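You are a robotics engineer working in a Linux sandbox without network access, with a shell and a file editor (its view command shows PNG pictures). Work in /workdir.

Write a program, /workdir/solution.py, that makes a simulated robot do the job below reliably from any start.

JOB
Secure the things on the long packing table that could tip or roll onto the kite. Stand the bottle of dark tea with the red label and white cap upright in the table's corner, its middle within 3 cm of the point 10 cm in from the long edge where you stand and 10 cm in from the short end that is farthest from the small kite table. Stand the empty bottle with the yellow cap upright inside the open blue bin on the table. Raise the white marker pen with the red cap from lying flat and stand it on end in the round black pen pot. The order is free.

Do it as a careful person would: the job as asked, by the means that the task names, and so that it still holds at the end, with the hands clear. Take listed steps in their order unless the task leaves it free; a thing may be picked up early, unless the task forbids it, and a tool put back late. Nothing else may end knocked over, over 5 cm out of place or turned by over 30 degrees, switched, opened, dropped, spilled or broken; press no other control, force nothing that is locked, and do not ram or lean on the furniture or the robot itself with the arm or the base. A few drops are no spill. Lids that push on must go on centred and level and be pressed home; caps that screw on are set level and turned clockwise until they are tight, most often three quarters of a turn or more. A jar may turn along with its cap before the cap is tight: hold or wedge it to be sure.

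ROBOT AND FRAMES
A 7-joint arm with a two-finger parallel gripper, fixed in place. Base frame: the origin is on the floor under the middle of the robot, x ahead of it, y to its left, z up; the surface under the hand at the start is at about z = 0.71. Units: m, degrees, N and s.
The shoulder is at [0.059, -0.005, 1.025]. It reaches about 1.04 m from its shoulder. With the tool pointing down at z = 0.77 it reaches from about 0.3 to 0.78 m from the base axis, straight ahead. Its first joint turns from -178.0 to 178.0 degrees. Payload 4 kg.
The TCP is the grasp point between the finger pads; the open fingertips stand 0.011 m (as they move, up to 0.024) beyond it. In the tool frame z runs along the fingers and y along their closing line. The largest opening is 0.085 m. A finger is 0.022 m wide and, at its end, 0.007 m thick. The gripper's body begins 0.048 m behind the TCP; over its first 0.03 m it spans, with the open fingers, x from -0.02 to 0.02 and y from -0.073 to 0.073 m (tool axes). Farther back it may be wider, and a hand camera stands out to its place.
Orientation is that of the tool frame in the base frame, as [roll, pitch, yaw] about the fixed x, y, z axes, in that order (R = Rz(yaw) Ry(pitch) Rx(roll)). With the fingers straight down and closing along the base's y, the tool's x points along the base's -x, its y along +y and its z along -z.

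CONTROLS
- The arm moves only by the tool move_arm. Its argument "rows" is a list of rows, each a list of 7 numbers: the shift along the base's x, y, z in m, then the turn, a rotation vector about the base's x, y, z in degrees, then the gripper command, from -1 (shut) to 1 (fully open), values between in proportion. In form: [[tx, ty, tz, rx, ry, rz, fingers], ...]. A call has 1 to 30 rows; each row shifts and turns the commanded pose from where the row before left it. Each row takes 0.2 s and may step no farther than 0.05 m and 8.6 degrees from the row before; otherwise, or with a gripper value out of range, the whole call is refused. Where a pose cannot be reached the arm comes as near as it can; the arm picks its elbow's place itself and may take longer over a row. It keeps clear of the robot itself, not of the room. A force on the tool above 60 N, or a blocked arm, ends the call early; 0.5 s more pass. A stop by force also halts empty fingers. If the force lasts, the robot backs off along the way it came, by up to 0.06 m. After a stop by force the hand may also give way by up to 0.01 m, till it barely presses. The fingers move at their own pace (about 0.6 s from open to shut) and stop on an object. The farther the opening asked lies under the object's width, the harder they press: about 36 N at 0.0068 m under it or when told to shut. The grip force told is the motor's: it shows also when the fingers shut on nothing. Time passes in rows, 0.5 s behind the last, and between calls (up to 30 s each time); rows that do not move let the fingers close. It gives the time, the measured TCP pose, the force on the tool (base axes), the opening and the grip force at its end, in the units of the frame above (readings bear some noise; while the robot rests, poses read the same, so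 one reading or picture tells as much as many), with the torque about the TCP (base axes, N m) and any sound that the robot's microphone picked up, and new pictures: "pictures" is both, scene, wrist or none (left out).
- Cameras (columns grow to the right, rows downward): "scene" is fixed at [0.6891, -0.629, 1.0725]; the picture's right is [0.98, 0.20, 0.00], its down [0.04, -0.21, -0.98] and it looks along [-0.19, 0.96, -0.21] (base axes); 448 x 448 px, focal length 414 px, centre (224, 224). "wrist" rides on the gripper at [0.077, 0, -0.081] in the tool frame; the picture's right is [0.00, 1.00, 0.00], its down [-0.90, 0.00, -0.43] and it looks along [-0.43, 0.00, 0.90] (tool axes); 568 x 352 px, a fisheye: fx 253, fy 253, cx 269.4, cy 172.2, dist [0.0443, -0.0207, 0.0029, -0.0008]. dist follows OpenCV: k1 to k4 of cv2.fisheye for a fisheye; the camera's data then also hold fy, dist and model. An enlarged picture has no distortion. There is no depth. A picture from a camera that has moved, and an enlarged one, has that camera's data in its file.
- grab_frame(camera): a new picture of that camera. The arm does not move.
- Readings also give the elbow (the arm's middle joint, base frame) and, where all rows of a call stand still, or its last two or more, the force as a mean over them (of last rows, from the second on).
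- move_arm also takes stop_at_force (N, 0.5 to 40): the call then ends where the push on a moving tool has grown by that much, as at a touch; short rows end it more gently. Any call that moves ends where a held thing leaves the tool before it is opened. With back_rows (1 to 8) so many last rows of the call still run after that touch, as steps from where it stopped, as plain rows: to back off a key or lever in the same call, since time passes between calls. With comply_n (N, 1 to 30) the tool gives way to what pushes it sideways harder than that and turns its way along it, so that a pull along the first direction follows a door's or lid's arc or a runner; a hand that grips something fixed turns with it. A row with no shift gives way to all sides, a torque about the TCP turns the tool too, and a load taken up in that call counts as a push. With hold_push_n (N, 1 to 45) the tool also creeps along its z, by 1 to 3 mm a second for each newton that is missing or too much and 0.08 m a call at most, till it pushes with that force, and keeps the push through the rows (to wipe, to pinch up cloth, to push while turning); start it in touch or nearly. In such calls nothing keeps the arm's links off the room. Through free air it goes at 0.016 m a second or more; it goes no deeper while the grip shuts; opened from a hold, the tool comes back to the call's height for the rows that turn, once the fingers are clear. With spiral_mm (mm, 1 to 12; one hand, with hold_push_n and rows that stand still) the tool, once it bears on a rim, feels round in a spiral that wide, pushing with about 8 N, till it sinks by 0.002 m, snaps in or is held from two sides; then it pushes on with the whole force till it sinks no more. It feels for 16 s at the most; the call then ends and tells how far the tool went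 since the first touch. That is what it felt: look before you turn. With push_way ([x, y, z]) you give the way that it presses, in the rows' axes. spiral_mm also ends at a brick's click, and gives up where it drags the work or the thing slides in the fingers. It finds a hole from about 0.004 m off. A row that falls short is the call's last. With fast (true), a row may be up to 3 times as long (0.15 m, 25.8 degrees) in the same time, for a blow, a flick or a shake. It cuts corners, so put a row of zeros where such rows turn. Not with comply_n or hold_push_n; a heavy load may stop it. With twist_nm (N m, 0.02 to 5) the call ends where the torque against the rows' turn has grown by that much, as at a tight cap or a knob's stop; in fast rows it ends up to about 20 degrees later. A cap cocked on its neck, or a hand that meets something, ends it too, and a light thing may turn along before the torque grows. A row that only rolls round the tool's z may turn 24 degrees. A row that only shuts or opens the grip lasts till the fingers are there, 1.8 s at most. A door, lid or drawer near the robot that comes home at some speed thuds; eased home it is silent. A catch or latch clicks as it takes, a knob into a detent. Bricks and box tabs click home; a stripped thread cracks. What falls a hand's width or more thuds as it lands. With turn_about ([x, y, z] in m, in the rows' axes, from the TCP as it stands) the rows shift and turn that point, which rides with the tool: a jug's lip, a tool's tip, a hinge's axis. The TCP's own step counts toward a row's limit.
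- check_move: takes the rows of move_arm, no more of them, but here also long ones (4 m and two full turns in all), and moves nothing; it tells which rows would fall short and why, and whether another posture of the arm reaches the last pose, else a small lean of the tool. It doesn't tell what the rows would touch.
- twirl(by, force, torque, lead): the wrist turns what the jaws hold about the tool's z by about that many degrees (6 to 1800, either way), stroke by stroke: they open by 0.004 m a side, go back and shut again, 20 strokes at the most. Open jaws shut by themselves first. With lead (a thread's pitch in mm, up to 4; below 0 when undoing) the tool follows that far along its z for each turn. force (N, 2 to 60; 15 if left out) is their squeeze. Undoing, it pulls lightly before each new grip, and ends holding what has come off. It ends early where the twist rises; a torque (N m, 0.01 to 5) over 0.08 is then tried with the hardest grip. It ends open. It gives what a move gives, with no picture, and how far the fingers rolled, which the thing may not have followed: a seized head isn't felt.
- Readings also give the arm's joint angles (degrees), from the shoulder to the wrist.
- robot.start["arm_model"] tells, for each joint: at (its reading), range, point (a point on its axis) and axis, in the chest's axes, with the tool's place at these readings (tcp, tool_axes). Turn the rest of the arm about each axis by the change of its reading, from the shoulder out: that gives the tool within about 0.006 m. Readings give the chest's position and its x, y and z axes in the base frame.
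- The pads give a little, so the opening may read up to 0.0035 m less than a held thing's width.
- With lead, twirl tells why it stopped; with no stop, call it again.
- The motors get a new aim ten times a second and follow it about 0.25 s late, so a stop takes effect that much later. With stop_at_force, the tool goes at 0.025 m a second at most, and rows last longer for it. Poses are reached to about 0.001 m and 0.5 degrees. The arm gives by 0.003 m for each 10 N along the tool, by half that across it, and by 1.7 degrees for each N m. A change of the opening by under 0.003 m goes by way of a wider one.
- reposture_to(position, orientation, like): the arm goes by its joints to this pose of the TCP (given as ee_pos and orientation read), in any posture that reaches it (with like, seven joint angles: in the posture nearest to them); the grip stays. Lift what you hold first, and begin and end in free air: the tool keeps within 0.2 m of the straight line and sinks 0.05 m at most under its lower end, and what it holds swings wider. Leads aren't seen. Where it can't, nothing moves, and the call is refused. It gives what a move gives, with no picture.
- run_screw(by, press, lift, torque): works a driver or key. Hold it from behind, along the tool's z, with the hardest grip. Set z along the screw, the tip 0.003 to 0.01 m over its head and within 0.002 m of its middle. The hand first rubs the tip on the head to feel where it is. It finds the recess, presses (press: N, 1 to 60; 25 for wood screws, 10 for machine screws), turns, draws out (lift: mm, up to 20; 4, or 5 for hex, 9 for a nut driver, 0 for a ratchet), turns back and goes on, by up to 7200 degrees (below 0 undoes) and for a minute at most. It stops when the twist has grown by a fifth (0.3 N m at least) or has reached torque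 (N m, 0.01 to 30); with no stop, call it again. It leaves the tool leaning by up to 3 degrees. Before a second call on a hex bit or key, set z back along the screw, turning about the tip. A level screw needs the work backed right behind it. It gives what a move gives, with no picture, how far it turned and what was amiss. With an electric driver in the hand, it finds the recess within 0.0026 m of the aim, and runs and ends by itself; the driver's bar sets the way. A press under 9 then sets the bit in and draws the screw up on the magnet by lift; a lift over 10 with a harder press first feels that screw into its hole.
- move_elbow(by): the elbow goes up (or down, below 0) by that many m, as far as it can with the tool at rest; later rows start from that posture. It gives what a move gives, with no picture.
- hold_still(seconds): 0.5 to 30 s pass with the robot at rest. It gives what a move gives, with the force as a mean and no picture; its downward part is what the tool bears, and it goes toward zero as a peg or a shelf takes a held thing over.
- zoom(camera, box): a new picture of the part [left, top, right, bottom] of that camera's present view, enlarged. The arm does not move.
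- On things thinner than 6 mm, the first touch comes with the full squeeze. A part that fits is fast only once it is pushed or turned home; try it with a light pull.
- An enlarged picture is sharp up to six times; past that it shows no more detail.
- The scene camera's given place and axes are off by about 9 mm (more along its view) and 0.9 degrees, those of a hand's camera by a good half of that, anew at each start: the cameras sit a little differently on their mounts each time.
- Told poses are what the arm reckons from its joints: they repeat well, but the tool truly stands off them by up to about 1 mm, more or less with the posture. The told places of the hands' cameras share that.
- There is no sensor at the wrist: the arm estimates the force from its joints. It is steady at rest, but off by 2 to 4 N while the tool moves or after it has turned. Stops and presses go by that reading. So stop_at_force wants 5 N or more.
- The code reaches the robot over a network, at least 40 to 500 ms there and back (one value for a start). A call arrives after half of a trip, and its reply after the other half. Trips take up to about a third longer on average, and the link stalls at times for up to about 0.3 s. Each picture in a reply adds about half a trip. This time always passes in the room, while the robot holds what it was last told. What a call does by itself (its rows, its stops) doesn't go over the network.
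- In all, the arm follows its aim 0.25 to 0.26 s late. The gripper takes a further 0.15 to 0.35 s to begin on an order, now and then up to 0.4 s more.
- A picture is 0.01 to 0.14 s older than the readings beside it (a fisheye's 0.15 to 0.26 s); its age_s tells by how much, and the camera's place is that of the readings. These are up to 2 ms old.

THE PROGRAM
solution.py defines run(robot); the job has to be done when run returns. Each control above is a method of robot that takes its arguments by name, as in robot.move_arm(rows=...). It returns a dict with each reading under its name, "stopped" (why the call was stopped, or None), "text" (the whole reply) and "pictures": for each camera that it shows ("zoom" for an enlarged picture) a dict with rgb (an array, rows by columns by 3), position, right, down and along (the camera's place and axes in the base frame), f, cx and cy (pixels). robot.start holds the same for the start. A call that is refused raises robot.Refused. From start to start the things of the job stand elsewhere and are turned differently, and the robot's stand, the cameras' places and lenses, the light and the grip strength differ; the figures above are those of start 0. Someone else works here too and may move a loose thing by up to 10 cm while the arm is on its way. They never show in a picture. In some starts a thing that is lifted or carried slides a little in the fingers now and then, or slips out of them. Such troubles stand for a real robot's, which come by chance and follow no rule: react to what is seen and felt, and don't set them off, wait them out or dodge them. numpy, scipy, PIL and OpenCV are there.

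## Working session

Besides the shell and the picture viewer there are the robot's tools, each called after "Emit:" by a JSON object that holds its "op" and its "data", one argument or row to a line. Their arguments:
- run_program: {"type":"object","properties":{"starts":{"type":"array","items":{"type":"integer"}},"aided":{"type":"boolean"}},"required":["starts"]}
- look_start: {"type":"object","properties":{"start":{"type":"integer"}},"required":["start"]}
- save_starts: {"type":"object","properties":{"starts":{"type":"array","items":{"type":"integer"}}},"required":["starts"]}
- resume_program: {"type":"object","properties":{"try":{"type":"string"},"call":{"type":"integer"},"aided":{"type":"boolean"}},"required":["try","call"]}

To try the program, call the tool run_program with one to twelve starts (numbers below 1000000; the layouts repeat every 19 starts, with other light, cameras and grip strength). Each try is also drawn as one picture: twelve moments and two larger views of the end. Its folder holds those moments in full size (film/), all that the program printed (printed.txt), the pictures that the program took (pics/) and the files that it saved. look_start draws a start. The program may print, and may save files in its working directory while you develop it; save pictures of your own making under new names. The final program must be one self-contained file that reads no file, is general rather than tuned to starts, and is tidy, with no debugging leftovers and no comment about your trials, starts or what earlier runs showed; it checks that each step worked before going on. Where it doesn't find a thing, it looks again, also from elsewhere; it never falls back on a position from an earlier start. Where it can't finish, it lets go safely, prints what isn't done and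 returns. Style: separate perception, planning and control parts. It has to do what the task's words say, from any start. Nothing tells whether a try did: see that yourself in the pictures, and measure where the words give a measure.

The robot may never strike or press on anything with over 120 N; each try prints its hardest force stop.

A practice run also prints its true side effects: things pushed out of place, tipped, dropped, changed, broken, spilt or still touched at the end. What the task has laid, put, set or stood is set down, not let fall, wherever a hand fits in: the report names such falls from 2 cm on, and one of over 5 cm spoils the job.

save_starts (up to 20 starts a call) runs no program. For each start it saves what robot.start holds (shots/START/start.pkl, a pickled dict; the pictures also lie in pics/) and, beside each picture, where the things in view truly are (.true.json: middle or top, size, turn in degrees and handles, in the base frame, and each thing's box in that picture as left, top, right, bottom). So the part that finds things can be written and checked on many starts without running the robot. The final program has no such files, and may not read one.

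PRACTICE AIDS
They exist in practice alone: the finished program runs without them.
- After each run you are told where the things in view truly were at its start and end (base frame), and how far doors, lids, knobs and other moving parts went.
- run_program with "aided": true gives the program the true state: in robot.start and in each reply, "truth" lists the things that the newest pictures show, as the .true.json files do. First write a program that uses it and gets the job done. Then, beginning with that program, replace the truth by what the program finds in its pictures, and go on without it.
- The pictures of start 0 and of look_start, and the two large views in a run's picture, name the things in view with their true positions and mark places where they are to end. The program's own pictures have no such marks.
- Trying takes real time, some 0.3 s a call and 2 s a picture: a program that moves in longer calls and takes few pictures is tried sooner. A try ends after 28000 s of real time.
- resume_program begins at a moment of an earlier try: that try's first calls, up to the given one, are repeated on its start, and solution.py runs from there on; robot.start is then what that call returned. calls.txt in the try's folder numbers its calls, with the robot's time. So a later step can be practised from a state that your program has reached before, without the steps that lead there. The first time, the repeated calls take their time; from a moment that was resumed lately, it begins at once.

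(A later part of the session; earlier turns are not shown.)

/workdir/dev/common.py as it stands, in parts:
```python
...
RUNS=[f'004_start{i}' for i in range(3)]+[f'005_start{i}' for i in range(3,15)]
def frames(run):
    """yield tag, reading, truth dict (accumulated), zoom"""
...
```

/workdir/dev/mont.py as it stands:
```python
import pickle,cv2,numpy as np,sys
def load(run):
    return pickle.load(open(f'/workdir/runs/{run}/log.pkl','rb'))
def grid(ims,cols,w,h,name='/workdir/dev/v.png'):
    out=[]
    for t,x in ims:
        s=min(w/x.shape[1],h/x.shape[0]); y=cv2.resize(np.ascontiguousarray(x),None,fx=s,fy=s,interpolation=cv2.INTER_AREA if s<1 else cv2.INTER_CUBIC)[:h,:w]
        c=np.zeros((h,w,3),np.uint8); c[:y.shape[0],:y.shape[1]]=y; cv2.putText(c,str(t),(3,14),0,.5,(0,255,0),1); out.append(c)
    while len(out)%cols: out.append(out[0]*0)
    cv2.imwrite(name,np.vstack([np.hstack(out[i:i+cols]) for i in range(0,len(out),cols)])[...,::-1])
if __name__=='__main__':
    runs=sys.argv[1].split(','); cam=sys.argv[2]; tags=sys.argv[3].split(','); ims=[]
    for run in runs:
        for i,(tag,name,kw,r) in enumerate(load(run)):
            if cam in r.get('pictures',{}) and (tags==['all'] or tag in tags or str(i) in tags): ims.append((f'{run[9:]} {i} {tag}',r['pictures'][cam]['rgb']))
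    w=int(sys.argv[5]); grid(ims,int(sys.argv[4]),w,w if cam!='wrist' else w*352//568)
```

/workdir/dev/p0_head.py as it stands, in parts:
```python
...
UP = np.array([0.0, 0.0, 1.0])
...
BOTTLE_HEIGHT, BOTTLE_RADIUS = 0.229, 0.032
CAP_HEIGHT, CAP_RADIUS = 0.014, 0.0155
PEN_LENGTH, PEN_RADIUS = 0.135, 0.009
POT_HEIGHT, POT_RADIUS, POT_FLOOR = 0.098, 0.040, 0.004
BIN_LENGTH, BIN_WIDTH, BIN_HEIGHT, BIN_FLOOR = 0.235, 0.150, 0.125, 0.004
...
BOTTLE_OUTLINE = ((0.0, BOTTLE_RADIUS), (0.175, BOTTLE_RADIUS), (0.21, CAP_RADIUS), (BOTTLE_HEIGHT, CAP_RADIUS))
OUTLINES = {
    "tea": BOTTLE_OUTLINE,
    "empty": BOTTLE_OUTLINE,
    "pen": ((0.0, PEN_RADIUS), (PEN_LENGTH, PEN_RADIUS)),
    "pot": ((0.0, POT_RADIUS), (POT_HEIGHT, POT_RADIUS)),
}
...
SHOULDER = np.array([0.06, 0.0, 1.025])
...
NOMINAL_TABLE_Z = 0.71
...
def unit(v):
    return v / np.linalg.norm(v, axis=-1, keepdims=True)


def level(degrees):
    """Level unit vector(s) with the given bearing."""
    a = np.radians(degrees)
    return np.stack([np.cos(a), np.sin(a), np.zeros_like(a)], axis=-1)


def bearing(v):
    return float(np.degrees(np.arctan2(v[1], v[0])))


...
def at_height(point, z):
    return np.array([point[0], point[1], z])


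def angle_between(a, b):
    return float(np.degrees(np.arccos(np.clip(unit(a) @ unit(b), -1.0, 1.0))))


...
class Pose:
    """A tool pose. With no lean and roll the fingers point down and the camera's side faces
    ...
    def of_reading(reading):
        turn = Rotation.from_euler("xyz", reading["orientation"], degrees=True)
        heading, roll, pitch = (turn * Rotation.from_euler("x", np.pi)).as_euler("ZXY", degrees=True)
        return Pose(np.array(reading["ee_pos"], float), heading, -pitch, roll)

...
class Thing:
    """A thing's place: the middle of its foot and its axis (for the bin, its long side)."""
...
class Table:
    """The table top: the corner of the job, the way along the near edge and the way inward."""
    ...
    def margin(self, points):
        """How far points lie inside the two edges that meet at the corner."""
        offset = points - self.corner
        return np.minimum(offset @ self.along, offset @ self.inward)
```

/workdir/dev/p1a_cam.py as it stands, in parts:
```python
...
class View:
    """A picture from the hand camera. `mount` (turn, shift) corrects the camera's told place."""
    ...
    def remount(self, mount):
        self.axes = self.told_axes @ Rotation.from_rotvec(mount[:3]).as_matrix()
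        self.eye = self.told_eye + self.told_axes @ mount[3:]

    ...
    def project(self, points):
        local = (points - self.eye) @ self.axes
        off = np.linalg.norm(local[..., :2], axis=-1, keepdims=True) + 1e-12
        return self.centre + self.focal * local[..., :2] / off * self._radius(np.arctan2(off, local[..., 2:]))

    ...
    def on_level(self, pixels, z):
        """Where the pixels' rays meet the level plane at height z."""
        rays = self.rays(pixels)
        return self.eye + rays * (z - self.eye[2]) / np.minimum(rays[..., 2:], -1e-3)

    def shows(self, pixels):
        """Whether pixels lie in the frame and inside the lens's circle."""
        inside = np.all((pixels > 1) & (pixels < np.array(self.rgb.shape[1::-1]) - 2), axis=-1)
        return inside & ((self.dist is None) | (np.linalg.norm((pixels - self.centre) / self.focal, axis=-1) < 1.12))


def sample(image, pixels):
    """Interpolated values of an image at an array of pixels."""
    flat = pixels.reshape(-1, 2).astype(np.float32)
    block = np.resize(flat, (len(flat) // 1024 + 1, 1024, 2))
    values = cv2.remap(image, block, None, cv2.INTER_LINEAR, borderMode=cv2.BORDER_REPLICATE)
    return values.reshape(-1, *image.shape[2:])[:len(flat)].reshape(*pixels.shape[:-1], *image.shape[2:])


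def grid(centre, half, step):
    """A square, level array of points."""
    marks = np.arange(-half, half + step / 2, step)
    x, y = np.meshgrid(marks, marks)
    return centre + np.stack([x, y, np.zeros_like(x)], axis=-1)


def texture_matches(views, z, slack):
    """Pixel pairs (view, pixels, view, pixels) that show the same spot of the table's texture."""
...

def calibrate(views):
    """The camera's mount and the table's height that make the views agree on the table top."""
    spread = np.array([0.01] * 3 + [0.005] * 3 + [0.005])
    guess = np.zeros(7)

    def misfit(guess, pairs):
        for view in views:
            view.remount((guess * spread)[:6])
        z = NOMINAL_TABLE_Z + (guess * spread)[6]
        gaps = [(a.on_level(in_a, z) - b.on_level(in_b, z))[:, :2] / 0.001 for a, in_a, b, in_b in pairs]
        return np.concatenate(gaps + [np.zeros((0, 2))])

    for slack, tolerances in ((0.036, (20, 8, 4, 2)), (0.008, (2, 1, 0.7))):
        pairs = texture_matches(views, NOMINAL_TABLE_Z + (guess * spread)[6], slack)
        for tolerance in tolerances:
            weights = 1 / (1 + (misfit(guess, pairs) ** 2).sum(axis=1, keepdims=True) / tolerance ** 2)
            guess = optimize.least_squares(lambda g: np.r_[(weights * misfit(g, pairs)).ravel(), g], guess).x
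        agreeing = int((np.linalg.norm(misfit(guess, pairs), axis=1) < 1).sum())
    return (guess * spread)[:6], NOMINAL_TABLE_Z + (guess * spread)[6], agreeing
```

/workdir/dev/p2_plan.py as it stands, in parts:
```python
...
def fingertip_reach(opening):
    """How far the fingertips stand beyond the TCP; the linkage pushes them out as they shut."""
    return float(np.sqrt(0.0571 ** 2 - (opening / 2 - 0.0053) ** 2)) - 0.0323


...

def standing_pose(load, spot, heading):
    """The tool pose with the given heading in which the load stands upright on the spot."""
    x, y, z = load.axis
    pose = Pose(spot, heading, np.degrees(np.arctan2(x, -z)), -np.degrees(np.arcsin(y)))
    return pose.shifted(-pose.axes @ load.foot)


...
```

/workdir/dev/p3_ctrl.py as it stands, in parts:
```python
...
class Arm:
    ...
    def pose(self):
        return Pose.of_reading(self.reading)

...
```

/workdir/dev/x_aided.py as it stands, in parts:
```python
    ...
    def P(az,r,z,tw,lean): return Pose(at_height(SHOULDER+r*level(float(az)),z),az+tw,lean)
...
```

View /workdir/dev/v.png

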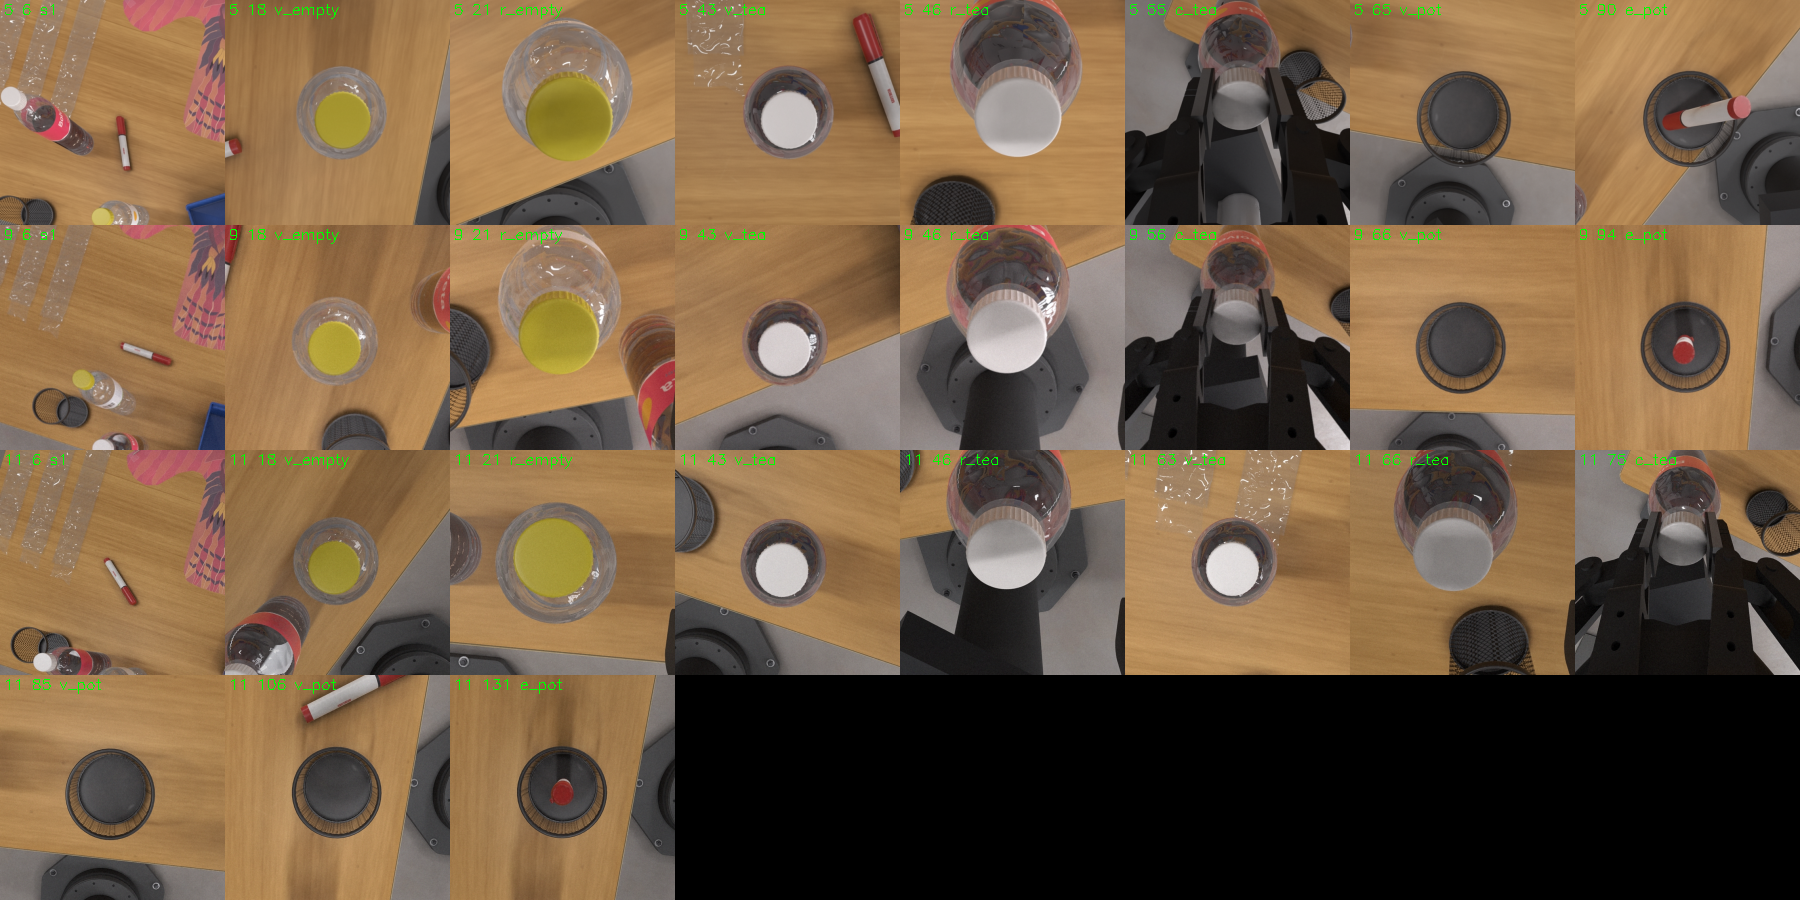

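```bash
cd /workdir/dev; python3 - <<'E'
s=open('p1a_cam.py').read()
a=s.index('def calibrate')
s=s[:a]+'''def calibrate(views):
    """The camera's mount and the table's height that make the views agree on the table top,
    and the number of matches that bear them out."""
    def misfit(guess, pairs):
        for view in views:
            view.remount(guess[:6])
        z = NOMINAL_TABLE_Z + guess[6]
        gaps = [(a.on_level(in_a, z) - b.on_level(in_b, z))[:, :2] / 0.001 for a, in_a, b, in_b in pairs]
        return np.concatenate(gaps + [np.zeros((0, 2))])

    def solve(guess, pairs, tolerances, height_spread):
        spread = np.array([0.01] * 3 + [0.005] * 3 + [height_spread])
        for tolerance in tolerances:
            weights = 1 / (1 + (misfit(guess, pairs) ** 2).sum(axis=1, keepdims=True) / tolerance ** 2)
            guess = spread * optimize.least_squares(
                lambda scaled: np.r_[(weights * misfit(spread * scaled, pairs)).ravel(), scaled], np.zeros(7)).x
        return guess, int((np.linalg.norm(misfit(guess, pairs), axis=1) < 1).sum())

    guess, _ = solve(np.zeros(7), texture_matches(views, NOMINAL_TABLE_Z, 0.036), (20, 8, 4, 2), 0.005)
    pairs = texture_matches(views, NOMINAL_TABLE_Z + guess[6], 0.008)
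    guess, agreeing = solve(guess, pairs, (2, 1, 0.7), 0.005)
    if abs(guess[6]) < 0.008:
        # Height and camera depth are hard to tell apart, so small differences go to the camera.
        guess, agreeing = solve(guess, pairs, (1, 0.7), 0.0001)
    return guess[:6], NOMINAL_TABLE_Z + guess[6], agreeing

'''
open('p1a_cam.py','w').write(s)
E
cat > t_cal.py <<'E'
from common import *
M={}
for run in RUNS:
    fr=[f for f in frames(run) if f[0] in('s0','s1','s2','s3')]
    M[run]=m,z,n=calibrate([View(f[3],np.zeros(6)) for f in fr])
    print(run[9:],f'{np.degrees(m[:3]).round(2)} {(m[3:]*1e3).round(1)} {z:.4f} {n}',end=' | ')
pickle.dump(M,open('mounts.pkl','wb'))
E
python3 t_cal.py
cat > t_col.py <<'E'
from common import *
M=pickle.load(open('mounts.pkl','rb')); S={}; woods=[]
def wood_colour(rgb):
    c=rgb.reshape(-1,3).astype(float)+1
    u=np.log(c[:,0]/c[:,1]); v=np.log(c[:,1]/c[:,2])
    m=(u>.15)&(u<.55)&(v>.35)&(v<.9)&(c[:,0]>70)&(c[:,0]<253)
    return np.median(c[m],axis=0),m.mean()
for run in RUNS:
    for tag,r,W,z in frames(run):
        if tag not in('s0','s1','s2','s3','v_empty','v_tea','v_pen','v_pot','v_bin','v_corner','r_pen','r_tea','r_empty') or len(W)<6: continue
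        v=View(r['pictures']['wrist'],M[run][0]); w,fr=wood_colour(v.rgb); woods.append(np.r_[np.log(w[0]/w[1]),np.log(w[1]/w[2]),w[0],fr])
        e,t,p,o,b=[W[k] for k in('empty','tea','pen','pot','bin')]
        pts={'ycap':e.head,'wcap':t.head,'label':t.foot+.145*UP,'tea':t.foot+.06*UP,'elabel':e.foot+.145*UP,'ebody':e.foot+.05*UP,'pcap':p.foot+.112*p.axis,'pbody':p.foot+.07*p.axis,'pend':p.foot+.003*p.axis,'pot':o.foot,'bin':b.foot,'binrim':b.foot+UP*.11+.07*np.cross(UP,b.axis),
         'kite':W['table'].corner+np.array([.707,-.707,0])*(.57+np.random.uniform(-.04,.04))+np.array([.707,.707,0])*(.47+np.random.uniform(-.04,.04)),'film':W['table'].corner+np.array([.707,-.707,0])*.13+np.array([.707,.707,0])*.45,'floor':W['table'].corner+np.array([.707,-.707,0])*np.random.uniform(.6,1)-np.array([.707,.707,0])*.06,
         'wood':W['table'].corner+np.array([.707,-.707,0])*np.random.uniform(.3,.45)+np.array([.707,.707,0])*np.random.uniform(.05,.5)}
        for k,x in pts.items():
            px=v.project(x)
            if k in('label','tea','elabel','ebody') and angle_between(v.eye-x,UP)<25: continue
            if v.shows(px) and px[1]<200: S.setdefault(k,[]).append((sample(v.rgb,px)+1.)/w)
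print('\nwood',np.percentile(woods,[0,5,50,95,100],axis=0).T)
for k,x in S.items():
    x=np.log(np.array(x)); q=[2,10,50,90,98]
    print(f'{k:7}',len(x),'u',np.percentile(x[:,0]-x[:,1],q).round(2),'v',np.percentile(x[:,1]-x[:,2],q).round(2),'R',np.percentile(x[:,0],q).round(2),'B',np.percentile(x[:,2],q).round(2))
E
python3 t_col.py
```

```text
0 [ 0.14  0.25 -0.45] [-4.9  4.8 -7.6] 0.7100 339 | 1 [0.04 0.04 0.14] [-0.3 -3.9 -5.1] 0.7100 444 | 2 [-0.03  0.12  0.22] [ -4.4  -0.9 -18.6] 0.7100 461 | 3 [-0.46  0.38 -0.13] [ 2.5 -5.2 11.4] 0.7100 343 | 4 [ 0.48 -0.25 -0.27] [-7.  -1.5 -4.9] 0.7100 355 | 5 [-0.78  0.18  0.62] [-3.6 -4.5  8.8] 0.7100 273 | 6 [-0.38 -0.35  0.12] [  1.7   2.7 -21.5] 0.7100 415 | 7 [-0.28  0.08 -0.17] [-1.9  1.4 -0.9] 0.7100 647 | 8 [ 0.16  0.17 -0.39] [ 4.9 -1.7  1. ] 0.7100 491 | 9 [-0.15  0.08  0.03] [ 1.2 -1.5 -6.3] 0.7100 479 | 10 [-0.05  0.06  0.18] [-0.1 -4.6  3.1] 0.7100 356 | 11 [-0.66 -0.13 -0.14] [ 3.2  0.9 -7.3] 0.7100 630 | 12 [ 0.23 -0.13  0.39] [-1.9 -2.1 -2.7] 0.7100 665 | 13 [-0.23 -0.29  0.29] [ 2.2 -2.1 -0.7] 0.7100 286 | 14 [-0.48 -0.01 -0.13] [-3.2  3.6 -1.7] 0.7100 406 | 
wood [[  0.24    0.247   0.289   0.328   0.339]
 [  0.45    0.462   0.49    0.526   0.55 ]
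 [157.    164.    187.    212.    230.   ]
 [  0.173   0.206   0.31    0.611   0.663]]
ycap    84 u [-0.21 -0.19 -0.18 -0.17 -0.16] v [0.07 0.13 0.52 0.69 0.76] R [-0.25 -0.13  0.07  0.15  0.19] B [-0.88 -0.57 -0.29  0.22  0.29]
wcap    91 u [-0.3  -0.27 -0.25 -0.24 -0.23] v [-0.49 -0.48 -0.46 -0.45 -0.44] R [-0.08  0.01  0.22  0.26  0.29] B [0.61 0.69 0.94 0.99 1.01]
pcap    165 u [0.28 0.41 0.61 0.77 0.83] v [-0.48 -0.47 -0.44 -0.41 -0.37] R [-0.28 -0.19 -0.12 -0.01  0.08] B [-0.64 -0.51 -0.31  0.02  0.22]
pbody   177 u [-0.28 -0.26 -0.25 -0.24 -0.23] v [-0.48 -0.47 -0.46 -0.44 -0.43] R [-0.03  0.08  0.15  0.2   0.23] B [0.69 0.79 0.86 0.92 0.95]
pend    171 u [-0.05  0.19  0.44  0.66  0.75] v [-0.47 -0.45 -0.38 -0.24 -0.18] R [-0.45 -0.32 -0.16 -0.04  0.09] B [-0.94 -0.61 -0.25  0.12  0.49]
pot     126 u [-0.28 -0.26 -0.23 -0.19 -0.15] v [-0.52 -0.5  -0.47 -0.45 -0.38] R [-1.44 -1.22 -0.97 -0.77 -0.48] B [-0.81 -0.55 -0.25 -0.05  0.18]
bin     116 u [-0.7  -0.62 -0.49 -0.29 -0.18] v [-1.09 -1.04 -0.95 -0.68 -0.54] R [-1.68 -1.54 -1.41 -0.68 -0.53] B [-0.33 -0.14  0.16  0.33  0.38]
binrim  89 u [-0.89 -0.79 -0.66 -0.35 -0.21] v [-1.32 -1.15 -1.07 -0.84 -0.49] R [-2.5  -1.96 -1.5  -0.83 -0.24] B [-0.46 -0.07  0.12  0.47  0.57]
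kite    108 u [-0.02  0.01  0.12  0.22  0.34] v [-0.59 -0.54 -0.37  0.    0.05] R [-0.17 -0.03  0.07  0.15  0.19] B [-0.09  0.02  0.3   0.42  0.55]
film    87 u [-0.12 -0.1  -0.08 -0.07 -0.06] v [-0.3  -0.27 -0.23 -0.21 -0.2 ] R [-0.13 -0.11 -0.08 -0.04 -0.03] B [0.17 0.19 0.24 0.3  0.35]
wood    147 u [-0.23 -0.03  0.    0.03  0.58] v [-0.45 -0.23  0.    0.05  0.07] R [-0.54 -0.13  0.01  0.07  0.1 ] B [-0.56 -0.15  0.    0.14  0.65]
elabel  49 u [-0.27 -0.26 -0.13 -0.05 -0.03] v [-0.62 -0.54 -0.34 -0.19 -0.16] R [-0.9  -0.73 -0.18 -0.04 -0.  ] B [-0.06  0.01  0.24  0.56  0.62]
ebody   59 u [-0.5  -0.48 -0.23 -0.06 -0.02] v [-0.96 -0.95 -0.6  -0.25 -0.18] R [-1.54 -1.43 -0.71 -0.17 -0.13] B [-0.19 -0.04  0.1   0.25  0.3 ]
label   42 u [-0.21 -0.16 -0.06  0.08  0.26] v [-0.52 -0.47 -0.44 -0.35 -0.3 ] R [-0.98 -0.93 -0.74 -0.5  -0.2 ] B [-0.54 -0.47 -0.28 -0.05  0.38]
tea     43 u [0.   0.05 0.26 0.65 0.72] v [-0.67 -0.56 -0.41 -0.24 -0.13] R [-0.95 -0.83 -0.42  0.04  0.22] B [-0.91 -0.75 -0.26  0.18  0.45]
floor   60 u [-0.58 -0.26 -0.23 -0.21 -0.21] v [-0.96 -0.48 -0.45 -0.43 -0.42] R [-1.44 -0.38 -0.02  0.11  0.25] B [-0.15  0.3   0.65  0.81  0.96]
```

```bash
cd /workdir/dev; cat > t_slide.py <<'E'
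from common import *
for run in (sys.argv[1:] or RUNS):
    ref=None
    for tag,r,W,z in frames(run):
        if tag[:2] not in('g_','l_','c_','d_'): continue
        k=tag[2:]; P=Pose.of_reading(r)
        names=['marker pen'] if k=='pen' else ['empty bottle','lid']
        cur=[]
        for n in names:
            c=[t for t in r['truth'] if t['name']==n and np.linalg.norm(t['centre']-P.at)<.13]
            if c: t=min(c,key=lambda t:np.linalg.norm(t['centre']-P.at)); cur.append((t['centre']-P.at)@P.axes*1e3)
        if len(cur)<len(names): continue
        cur=np.array(cur)
        if tag[0]=='g': ref=cur
        elif ref is not None and ref.shape==cur.shape and np.abs(cur-ref).max()>2.5: print(run,tag,(cur-ref).round(0).tolist(),t['tilt'],r['gripper_width'],round(P.lean)); ref=cur
E
python3 t_slide.py
```

```text
004_start1 c_empty [[-1.0, 1.0, 3.0], [-2.0, 0.0, 3.0]] 0 0.0307 30
004_start1 d_pen [[-1.0, 0.0, 4.0]] 93 0.0204 -80
005_start4 c_pen [[-2.0, 0.0, 5.0]] 97 0.0168 -50
005_start5 c_tea [[-1.0, 0.0, 3.0], [0.0, -0.0, 3.0]] 0 0.0308 5
005_start5 d_pen [[4.0, 10.0, -13.0]] 96 0.0 -50
005_start7 c_empty [[-1.0, 1.0, 4.0], [-2.0, 1.0, 5.0]] 0 0.0307 20
```

```bash
cd /workdir/dev; cat > p1b_see.py <<'E'

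WOOD, YELLOW, WHITE, PALE, RED, PINK, BROWN, BLUE, DARK, VISIBLE = range(10)


def ramp(values, zero, one):
    return np.clip((values - zero) / (one - zero), 0.0, 1.0)


def colour_classes(rgb):
    """Each pixel's share in each colour, once exposure and cast are evened out by the table's wood."""
    logs = np.log(cv2.GaussianBlur(rgb.astype(np.float32), None, 0.6) + 2)
    red, warm = logs[..., 0] - logs[..., 1], logs[..., 1] - logs[..., 2]
    wood = (red > 0.15) & (red < 0.5) & (warm > 0.33) & (warm < 0.8) & (rgb[..., 0] > 60) & (rgb[..., 0] < 253)
    reference = np.median(logs[wood], axis=0) if wood.mean() > 0.005 else np.log([190.0, 142.0, 87.0])
    logs = logs - reference + np.log([1.0, 0.78, 0.49])
    red, warm = logs[..., 0] - logs[..., 1], logs[..., 1] - logs[..., 2]
    bright = np.exp(logs.max(axis=2))
    grey = ramp(np.abs(red), 0.22, 0.1) * ramp(np.abs(warm), 0.26, 0.12)
    return [
        ramp(warm, 0.12, 0.24) * ramp(red, 0.07, 0.14) * ramp(red, 0.48, 0.38) * ramp(bright, 0.45, 0.65),
        ramp(warm, 0.25, 0.45) * ramp(red - 0.06 * warm, 0.16, 0.08),
        grey * ramp(bright, 0.4, 1.0),
        grey * ramp(bright, 0.3, 0.55),
        ramp(red, 0.35, 0.6) * ramp(warm, 0.35, 0.15) * ramp(warm, -0.16, -0.06),
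        ramp(red, 0.5, 0.75) * ramp(warm, 0.05, -0.07) * ramp(bright, 0.55, 0.8),
        ramp(red, 0.1, 0.3) * ramp(warm, 0.35, 0.2) * ramp(bright, 0.9, 0.7),
        ramp(warm, -0.12, -0.32) * ramp(red, 0.05, -0.1),
        ramp(bright, 0.85, 0.45) * ramp(warm, 0.5, 0.25) * ramp(warm, -0.3, -0.15) * ramp(red, 0.35, 0.22)]


def finger_shadow(view, pose, opening):
    """Which pixels the gripper hides."""
    height, width = view.rgb.shape[:2]
    pixels = np.stack(np.meshgrid(np.arange(1.5, width, 4), np.arange(1.5, height, 4)), axis=-1)
    rays, eye = view.rays(pixels) @ pose.axes, (view.eye - pose.at) @ pose.axes
    tip, side = fingertip_reach(opening), opening / 2
    boxes = [([-0.013, side - 0.002, tip - 0.04], [0.013, side + 0.014, tip + 0.002]),
             ([-0.02, side - 0.012, -0.05], [0.02, side + 0.034, tip - 0.036]),
             ([-0.03, 0.0, -0.1], [0.022, 0.076, -0.045])]
    hidden = np.zeros(pixels.shape[:2], bool)
    for box, mirror in itertools.product(boxes, ([1, 1, 1], [1, -1, 1])):
        hits = (np.multiply(box, mirror) - eye) / (rays[..., None, :] + 1e-12)
        hidden |= hits.min(axis=-2).max(axis=-1) < hits.max(axis=-2).min(axis=-1)
    return cv2.resize(hidden.astype(np.float32), (width, height)) > 0


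class Sight(View):
    """A view sorted into colours."""

    def __init__(self, reading, mount):
        super().__init__(reading["pictures"]["wrist"], mount)
        height, width = self.rgb.shape[:2]
        visible = self.shows(np.stack(np.meshgrid(np.arange(width), np.arange(height)), axis=-1))
        visible &= ~finger_shadow(self, Pose.of_reading(reading), reading["gripper_width"])
        self.colours = np.stack([c * visible for c in colour_classes(self.rgb)] + [visible], axis=0).astype(np.float32)

    def colour(self, which, points):
        """The colour's share at points in space, and whether they are in sight."""
        pixels = self.project(points)
        return sample(self.colours[which], pixels), sample(self.colours[VISIBLE], pixels) > 0.99


def mean_of(values, weights, axis=-1):
    return (values * weights).sum(axis=axis) / (np.sum(weights * np.ones_like(values), axis=axis) + 1e-6)


def climb(score, start, spread, rounds=6, count=120):
    """Maximise a score that takes many guesses at once, by ever finer sampling round the best."""
    chance = np.random.default_rng(0)
    best = np.array(start, float)
    for _ in range(rounds):
        guesses = best + spread * np.r_[np.zeros((1, len(best))), chance.normal(size=(count, len(best)))]
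        best = guesses[np.argmax(score(guesses))]
        spread = np.multiply(spread, 0.6)
    return best


def find_table(sights, z):
    """The near long edge and the left short end; the kite table stands beyond the right end."""
    def contrast(points, inward, gap):
        steps, seen = [], []
        for sight in sights:
            (inner, a), (outer, b) = (sight.colour(WOOD, points + s * gap * inward) for s in (1, -1))
            steps.append(inner - outer)
            seen.append(a & b & (((sight.eye - points) * inward).sum(axis=-1) > -0.05))
        steps, seen = np.concatenate(steps, axis=-1), np.concatenate(seen, axis=-1)
        return (steps * seen).sum(axis=-1) / (seen.sum(axis=-1) + 10)

    def edges(guesses, gap):
        inward, along = level(guesses[:, :1]), level(guesses[:, :1] - 90)
        corner = z * UP + guesses[:, 1, None, None] * inward + guesses[:, 2, None, None] * along
        marks = np.linspace(0.02, 1.0, 50)[:, None]
        return contrast(corner + 0.8 * marks * along, inward, gap), contrast(corner + 0.5 * marks * inward, along, gap)

    guesses = np.array(list(itertools.product(np.arange(-90, 120, 2.0), np.arange(0.15, 0.75, 0.012), [-0.3])))
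    best = guesses[np.argmax(edges(guesses, 0.015)[0])]
    guesses = best * [1, 1, 0] + np.arange(-0.9, 0.3, 0.005)[:, None] * UP
    best = guesses[np.argmax(edges(guesses, 0.015)[1])]
    for gap in (0.008, 0.003):
        best = climb(lambda g: np.add(*edges(g, gap)), best, [100 * gap, gap, gap])
    if np.min(edges(best[None], 0.008)) < 0.4:
        return None
    inward, along = level(best[0]), level(best[0] - 90)
    return Table(z * UP + best[1] * inward + best[2] * along, along, inward)


@dataclass(frozen=True)
class Band:
    """A coloured stretch of a round thing. A band that ends the thing shows its end face too."""
    colour: int
    start: float
    end: float
    radius: float
    weight: float = 1.0
    faces: bool = False
    ring: bool = False


CAP = (BOTTLE_HEIGHT - CAP_HEIGHT, BOTTLE_HEIGHT, CAP_RADIUS)
LABEL = (0.11, 0.165, BOTTLE_RADIUS)
BANDS = {
    "tea": (Band(PINK, *LABEL), Band(WHITE, *CAP, faces=True), Band(BROWN, 0.0, LABEL[0], BOTTLE_RADIUS, 0.7)),
    "empty": (Band(YELLOW, *CAP, faces=True), Band(WHITE, *LABEL, 0.7)),
    "pen": (Band(PALE, 0.008, 0.089, 0.0085), Band(RED, 0.091, PEN_LENGTH, 0.0098, faces=True),
            Band(RED, 0.0, 0.008, 0.008, 0.25, faces=True)),
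    "pot": (Band(DARK, 0.0, 0.006, POT_RADIUS, faces=True),
            Band(DARK, POT_HEIGHT - 0.004, POT_HEIGHT, POT_RADIUS, faces=True, ring=True)),
}


def outline_fit(sight, colour, inner, outer, filling, counts=1.0):
    """How well a colour fills an outline and stops at it, and how much of the outline is in sight."""
    (inside, a), (outside, b) = sight.colour(colour, inner), sight.colour(colour, outer)
    edge = mean_of(np.clip(inside - outside, 0, None), (a & b) * counts)
    return 0.65 * edge + 0.35 * mean_of(*sight.colour(colour, filling)), mean_of(a & b, counts)


def round_fit(sight, kind, feet, axes, gap):
    """The fit of many placings of a round thing to one sight, and the weight of that sight."""
    turn = np.radians([0, 30, -30, 60, -60] * 2 + [90, -90] * 3)[:, None]
    end = np.array([1.0] * 5 + [-1.0] * 5 + [0.0] * 6)[:, None]
    along = end + np.array([0.0] * 10 + [-0.7, -0.7, 0.0, 0.0, 0.7, 0.7])[:, None]
    feet, axes = feet[:, None], axes[:, None]
    logs, weights, shown = [], [], []
    for band in BANDS[kind]:
        half = (band.end - band.start) / 2
        middle = feet + (band.start + half) * axes
        toward = unit(sight.eye - middle)
        facing = (toward * axes).sum(axis=-1, keepdims=True)
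        side = unit(np.cross(axes, toward) + 1e-9)
        front, ahead = np.cross(side, axes), np.cross(toward, side)
        far_rim = band.faces & (end * facing > 0) & ((half < 0.01) | (end > 0))
        rim = middle + half * along * axes + band.radius * (np.sin(turn) * side + np.where(far_rim, -1, 1) * np.cos(turn) * front)
        outward = unit(np.sin(turn) * side * np.where(end == 0, 1, np.abs(facing)) + end * np.cos(turn) * ahead)
        step = np.maximum(gap, 1.3 * np.linalg.norm(sight.eye - middle, axis=-1, keepdims=True) / sight.focal[0])
        inner = rim - np.minimum(step, 0.0015 if band.ring else 0.6 * band.radius) * outward
        filling = inner if band.ring else (rim[:, ::2] + rim.mean(axis=1, keepdims=True)) / 2
        fit, seen = outline_fit(sight, band.colour, inner, rim + step * outward, filling)
        aslant = np.sqrt(np.clip(1 - facing[:, 0, 0] ** 2, 0, 1))
        logs.append(np.log(fit + 0.03))
        weights.append(band.weight * np.maximum(band.faces, ramp(aslant, 0.2, 0.5)))
        shown.append(ramp(seen, 0.2, 0.7))
    logs, weights, shown = np.array(logs), np.array(weights), np.array(shown)
    return np.exp(mean_of(logs, weights * shown, 0)) - 0.03, ramp(mean_of(shown, weights, 0), 0.6, 0.9)


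def bin_fit(sight, feet, axes, gap):
    """The fit of many placings of the bin's box to one sight, and the weight of that sight."""
    frames = np.stack([axes, np.cross(UP, axes), np.broadcast_to(UP, axes.shape)], axis=1)
    half = np.array([BIN_LENGTH, BIN_WIDTH, BIN_HEIGHT]) / 2
    normals = np.r_[np.eye(3), -np.eye(3)]
    first, second, along = map(np.array, zip(*[
        (a, b, share * np.cross(a, b)) for a, b in itertools.combinations(normals, 2) if a @ b == 0
        for share in (-0.8, -0.3, 0.3, 0.8)]))
    middle = feet[:, None] + half[2] * UP
    rim = middle + ((first + second + along) * half) @ frames
    toward = sight.eye - rim
    on_outline = ((first @ frames) * toward).sum(axis=-1) * ((second @ frames) * toward).sum(axis=-1) < 0
    across = np.cross(unit(along) @ frames, unit(toward)) + 1e-9
    outward = unit(across) * np.sign((across * (rim - middle)).sum(axis=-1, keepdims=True))
    counts = on_outline * np.linalg.norm(across, axis=-1) * (np.abs(unit(along)) @ half)
    fit, seen = outline_fit(sight, BLUE, rim - gap * outward, rim + gap * outward, (rim[:, ::3] + middle) / 2, counts)
    return fit, ramp(seen, 0.45, 0.75)


def fit_of(sights, kind, feet, axes, gap=0.003):
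    """Fit from 0 to 1 of placings to the sights that show them."""
    if kind == "bin":
        fits, weights = np.transpose([bin_fit(s, feet, axes, 2.5 * gap) for s in sights], (1, 0, 2))
    else:
        fits, weights = np.transpose([round_fit(s, kind, feet, axes, gap) for s in sights], (1, 0, 2))
    return (fits * weights).sum(axis=0) / np.maximum(weights.sum(axis=0), min(len(sights), 1.5))


def rest_axes(kind, stance):
    """The ways in which a thing's axis may point."""
    if stance == "leaning":
        return np.array([np.cos(t) * UP + np.sin(t) * level(b) for t in np.radians(np.arange(12, 100, 7))
                         for b in np.linspace(0, 360, int(48 * np.sin(t)), endpoint=False)])
    if kind == "bin":
        return level(np.arange(0.0, 180.0, 10.0))
    return UP[None] if stance == "standing" else level(np.arange(0.0, 360.0, 7.5))


def likely_points(sights, colour, points, spacing, count):
    """The points, some way apart, at which the sights agree best on a colour."""
    shares, seen = np.transpose([s.colour(colour, points) for s in sights], (1, 0, 2))
    score = shares.sum(axis=0) / np.maximum(seen.sum(axis=0), min(len(sights), 1.5))
    order = np.argsort(-score)[:int((score > 0.25).sum())]
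    _, first = np.unique(np.floor(points[order] / spacing).astype(int), axis=0, return_index=True)
    return points[order[np.sort(first)[:count]]]


def refine(sights, thing, stance, gaps=(0.005, 0.002)):
    """(fit, thing) with the thing shifted and turned a little to where it fits best."""
    free = {"standing": [1, 1, 0, thing.kind == "bin", 0], "lying": [1, 1, 0, 1, 0], "leaning": [1] * 5}[stance]
    arm = 0.0 if thing.kind == "bin" else 0.7 * thing.length
    turning = np.array([np.cross(UP, level(bearing(thing.axis))), UP])
    turning[1] = np.cross(thing.axis, turning[0])

    def placed(guesses):
        axes = unit(thing.axis + 10 * guesses[:, 3:] @ turning)
        return thing.foot + guesses[:, :3] + arm * (thing.axis - axes), axes

    best = np.zeros(5)
    for gap in gaps:
        spread = np.multiply(free, gap * (2.5 if thing.kind == "bin" else 1.0))
        best = climb(lambda g: fit_of(sights, thing.kind, *placed(g), gap), best, spread, 4, 25 * sum(free))
    feet, axes = placed(best[None])
    return float(fit_of(sights, thing.kind, feet, axes)[0]), Thing(thing.kind, feet[0], axes[0])


def search(sights, table, kind, stance, near=None, radius=0.15):
    """(fit, thing) for the best placing in that stance, near a point or anywhere within reach."""
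    step = {"bin": 0.02, "pen": 0.005}.get(kind, 0.007)
    centre, radius = (SHOULDER, 1.0) if near is None else (near, radius)
    points = grid(at_height(centre, table.z), radius, step).reshape(-1, 3)
    points = points[(table.margin(points) > 0) & (np.linalg.norm(points[:, :2] - centre[:2], axis=1) < radius)]
    if kind == "bin":
        colour, offset, girth, heights = BLUE, 0.0, 0.0, [0.0]
    else:
        band = next(b for b in BANDS[kind] if b.faces or stance != "standing")
        colour, offset, girth = band.colour, (band.start + band.end) / 2, OUTLINES[kind][0][1]
        heights = {"standing": [offset], "lying": [girth], "leaning": np.arange(girth / 2, offset + 0.02, 0.008)}[stance]
    axes = rest_axes(kind, stance)
    points = np.concatenate([points + h * UP for h in heights])
    points = likely_points(sights, colour, points, 1.4 * step, (40000 if stance == "leaning" else 5000) // (len(axes) + 3))
    feet, axes = (points[:, None] - offset * axes).reshape(-1, 3), np.tile(axes, (len(points), 1))
    if stance == "leaning":
        resting = np.abs(feet[:, 2] - girth * np.hypot(axes[:, 0], axes[:, 1]) - table.z - 0.004) < 0.012
        feet, axes = feet[resting], axes[resting]
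    if not len(feet):
        return 0.0, None
    fits = fit_of(sights, kind, feet, axes, 0.007)
    found = []
    while len(found) < 3 and fits.max() > 0.6 * max([0.2] + [fit for fit, _ in found]):
        i = int(np.argmax(fits))
        found.append(refine(sights, Thing(kind, feet[i], axes[i]), stance))
        fits[np.linalg.norm(feet - feet[i], axis=1) + 0.05 * np.linalg.norm(axes - axes[i], axis=1) < 0.035] = 0
    return max(found, key=lambda f: f[0], default=(0.0, None))

E
cat > t_see.py <<'E'
from common import *
M=pickle.load(open('mounts.pkl','rb'))
def err(a,b):
    if a is None: return 'none'
    ang=angle_between(a.axis,b.axis); ang=min(ang,180-ang) if a.kind=='bin' else ang
    return f'{np.linalg.norm(a.middle-b.middle)*1e3:.1f}'+(f'/{ang:.0f}' if a.kind in('bin','pen') else '')
if __name__=='__main__':
  for run in RUNS:
    fr=[f for f in frames(run) if f[0] in('s0','s1','s2','s3')]; W=fr[-1][2]
    t=time.time(); S=[Sight(f[1],M[run][0]) for f in fr]
    T=find_table(S,.71); o=f'{run[9:]:3} {((T.corner_spot-W["table"].corner_spot)*1e3)[:2].round(1)}'
    for k,st in (('tea','standing'),('empty','standing'),('pen','lying'),('pot','standing'),('bin','standing')):
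        f,th=search(S,T,k,st); o+=f' | {k} {f:.2f} {err(th,W[k])}'
    o+=' || '+' '.join(f'{search(S,T,k,st)[0]:.2f}' for k in('tea','empty') for st in('lying','leaning'))
    print(o,round(time.time()-t,1))
E
python3 t_see.py
```

```text
0   [-0.3  0.1] | tea 0.45 2.0 | empty 0.85 1.3 | pen 0.71 1.5/1 | pot 0.43 1.0 | bin 0.74 1.1/1 || 0.30 0.34 0.17 0.86 4.0
1   [0.6 1.1] | tea 0.62 0.9 | empty 0.78 0.9 | pen 0.68 1.6/1 | pot 0.46 1.7 | bin 0.66 4.4/2 || 0.27 0.33 0.22 0.80 3.9
2   [ 1.8 -0.5] | tea 0.42 1.0 | empty 0.73 1.0 | pen 0.72 2.3/0 | pot 0.53 0.6 | bin 0.84 13.1/0 || 0.28 0.30 0.21 0.85 4.0
3   [2.2 0.6] | tea 0.64 1.3 | empty 0.84 0.5 | pen 0.67 1.9/0 | pot 0.53 1.5 | bin 0.70 9.1/1 || 0.22 0.35 0.00 0.86 3.5
4   [-4.1 -0.4] | tea 0.52 1.5 | empty 0.78 2.1 | pen 0.73 4.3/0 | pot 0.43 3.3 | bin 0.63 1.7/1 || 0.28 0.34 0.21 0.78 3.6
5   [ 1.1 -1.4] | tea 0.57 1.3 | empty 0.81 1.2 | pen 0.67 3.8/1 | pot 0.58 0.2 | bin 0.71 4.4/0 || 0.22 0.31 0.30 0.81 3.3
6   [0.4 0.6] | tea 0.39 1.0 | empty 0.74 0.8 | pen 0.76 2.4/1 | pot 0.46 1.4 | bin 0.75 8.6/0 || 0.30 0.38 0.30 0.75 3.5
7   [-1.2  0.6] | tea 0.39 2.8 | empty 0.79 1.1 | pen 0.74 1.5/1 | pot 0.57 2.4 | bin 0.68 20.1/2 || 0.25 0.31 0.32 0.79 3.6
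8   [-0.   0.5] | tea 0.50 0.7 | empty 0.88 0.2 | pen 0.64 1.7/1 | pot 0.47 0.7 | bin 0.70 5.5/1 || 0.26 0.30 0.24 0.88 3.6
9   [0.6 0.4] | tea 0.42 1.4 | empty 0.77 0.6 | pen 0.72 2.5/0 | pot 0.52 0.0 | bin 0.74 3.1/1 || 0.23 0.34 0.13 0.82 3.4
10  [ 0.9 -0.8] | tea 0.34 0.9 | empty 0.78 0.5 | pen 0.76 2.4/1 | pot 0.56 0.7 | bin 0.79 2.0/1 || 0.16 0.30 0.29 0.78 3.6
11  [-1.2 -2. ] | tea 0.51 1.5 | empty 0.72 2.1 | pen 0.70 0.8/0 | pot 0.47 1.8 | bin 0.80 10.4/0 || 0.29 0.27 0.29 0.76 3.7
12  [-0.8 -0.2] | tea 0.37 0.8 | empty 0.77 2.1 | pen 0.73 2.2/0 | pot 0.41 1.5 | bin 0.70 2.8/1 || 0.26 0.28 0.00 0.82 3.5
13  [-1.5  1.2] | tea 0.38 1.1 | empty 0.78 1.5 | pen 0.76 3.4/1 | pot 0.44 2.0 | bin 0.67 2.2/1 || 0.28 0.30 0.17 0.79 3.5
14  [-0.7  1.6] | tea 0.62 3.4 | empty 0.84 2.4 | pen 0.67 1.5/2 | pot 0.57 2.1 | bin 0.83 2.8/1 || 0.23 0.37 0.18 0.87 3.3
```

```bash
cd /workdir/dev; cat > t_v.py <<'E'
from common import *
M=pickle.load(open('mounts.pkl','rb')); ims=[]
for run,tg,k in (('005_start10','s1','tea'),('005_start6','s0','tea'),('005_start4','l_empty','tea'),('005_start4','c_pen','tea'),('005_start13','s3','tea'),('005_start13','s3','empty'),('005_start4','v_bin','empty')):
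    tag,r,W,z=[f for f in frames(run) if f[0]==tg][0]; s=Sight(r,M[run][0]); b=W[k]
    fr=unit(at_height(s.eye-b.foot,0)); sd=np.cross(UP,fr)
    h,x=np.meshgrid(np.arange(.25,-.02,-.001),np.arange(-.042,.042,.001),indexing='ij')
    rr=np.interp(h,*np.transpose(BOTTLE_OUTLINE))
    P=b.foot+h[...,None]*UP+x[...,None]*sd+np.sqrt(np.clip(rr**2-x**2,0,1))[...,None]*fr
    px=s.project(P); im=sample(s.rgb,px).copy(); im[::10,:4]=0; im[::50,:12]=0
    cl=np.stack([sample(s.colours[c],px) for c in (PINK,WHITE,BROWN)],-1)
    ims.append((tg,np.hstack([im,(cl*255).astype(np.uint8)])))
    l=np.log(im[[110,190],42].astype(float)+2); print(l[:,0]-l[:,1],l[:,1]-l[:,2],im[[110,190],42,0])
montage(ims,7,252,405)
E
python3 t_v.py
```

```text
[0.352 0.218] [1.008 0.041] [224  90]
[0.768 0.181] [-0.034  0.075] [248 131]
[1.181 0.456] [-0.251  0.168] [226 110]
[1.212 0.48 ] [-0.248  0.163] [213 116]
[0.19  0.373] [0.105 0.12 ] [131  88]
[0.096 0.25 ] [0.168 0.243] [162 165]
[0.353 0.292] [0.858 0.217] [213 156]
```

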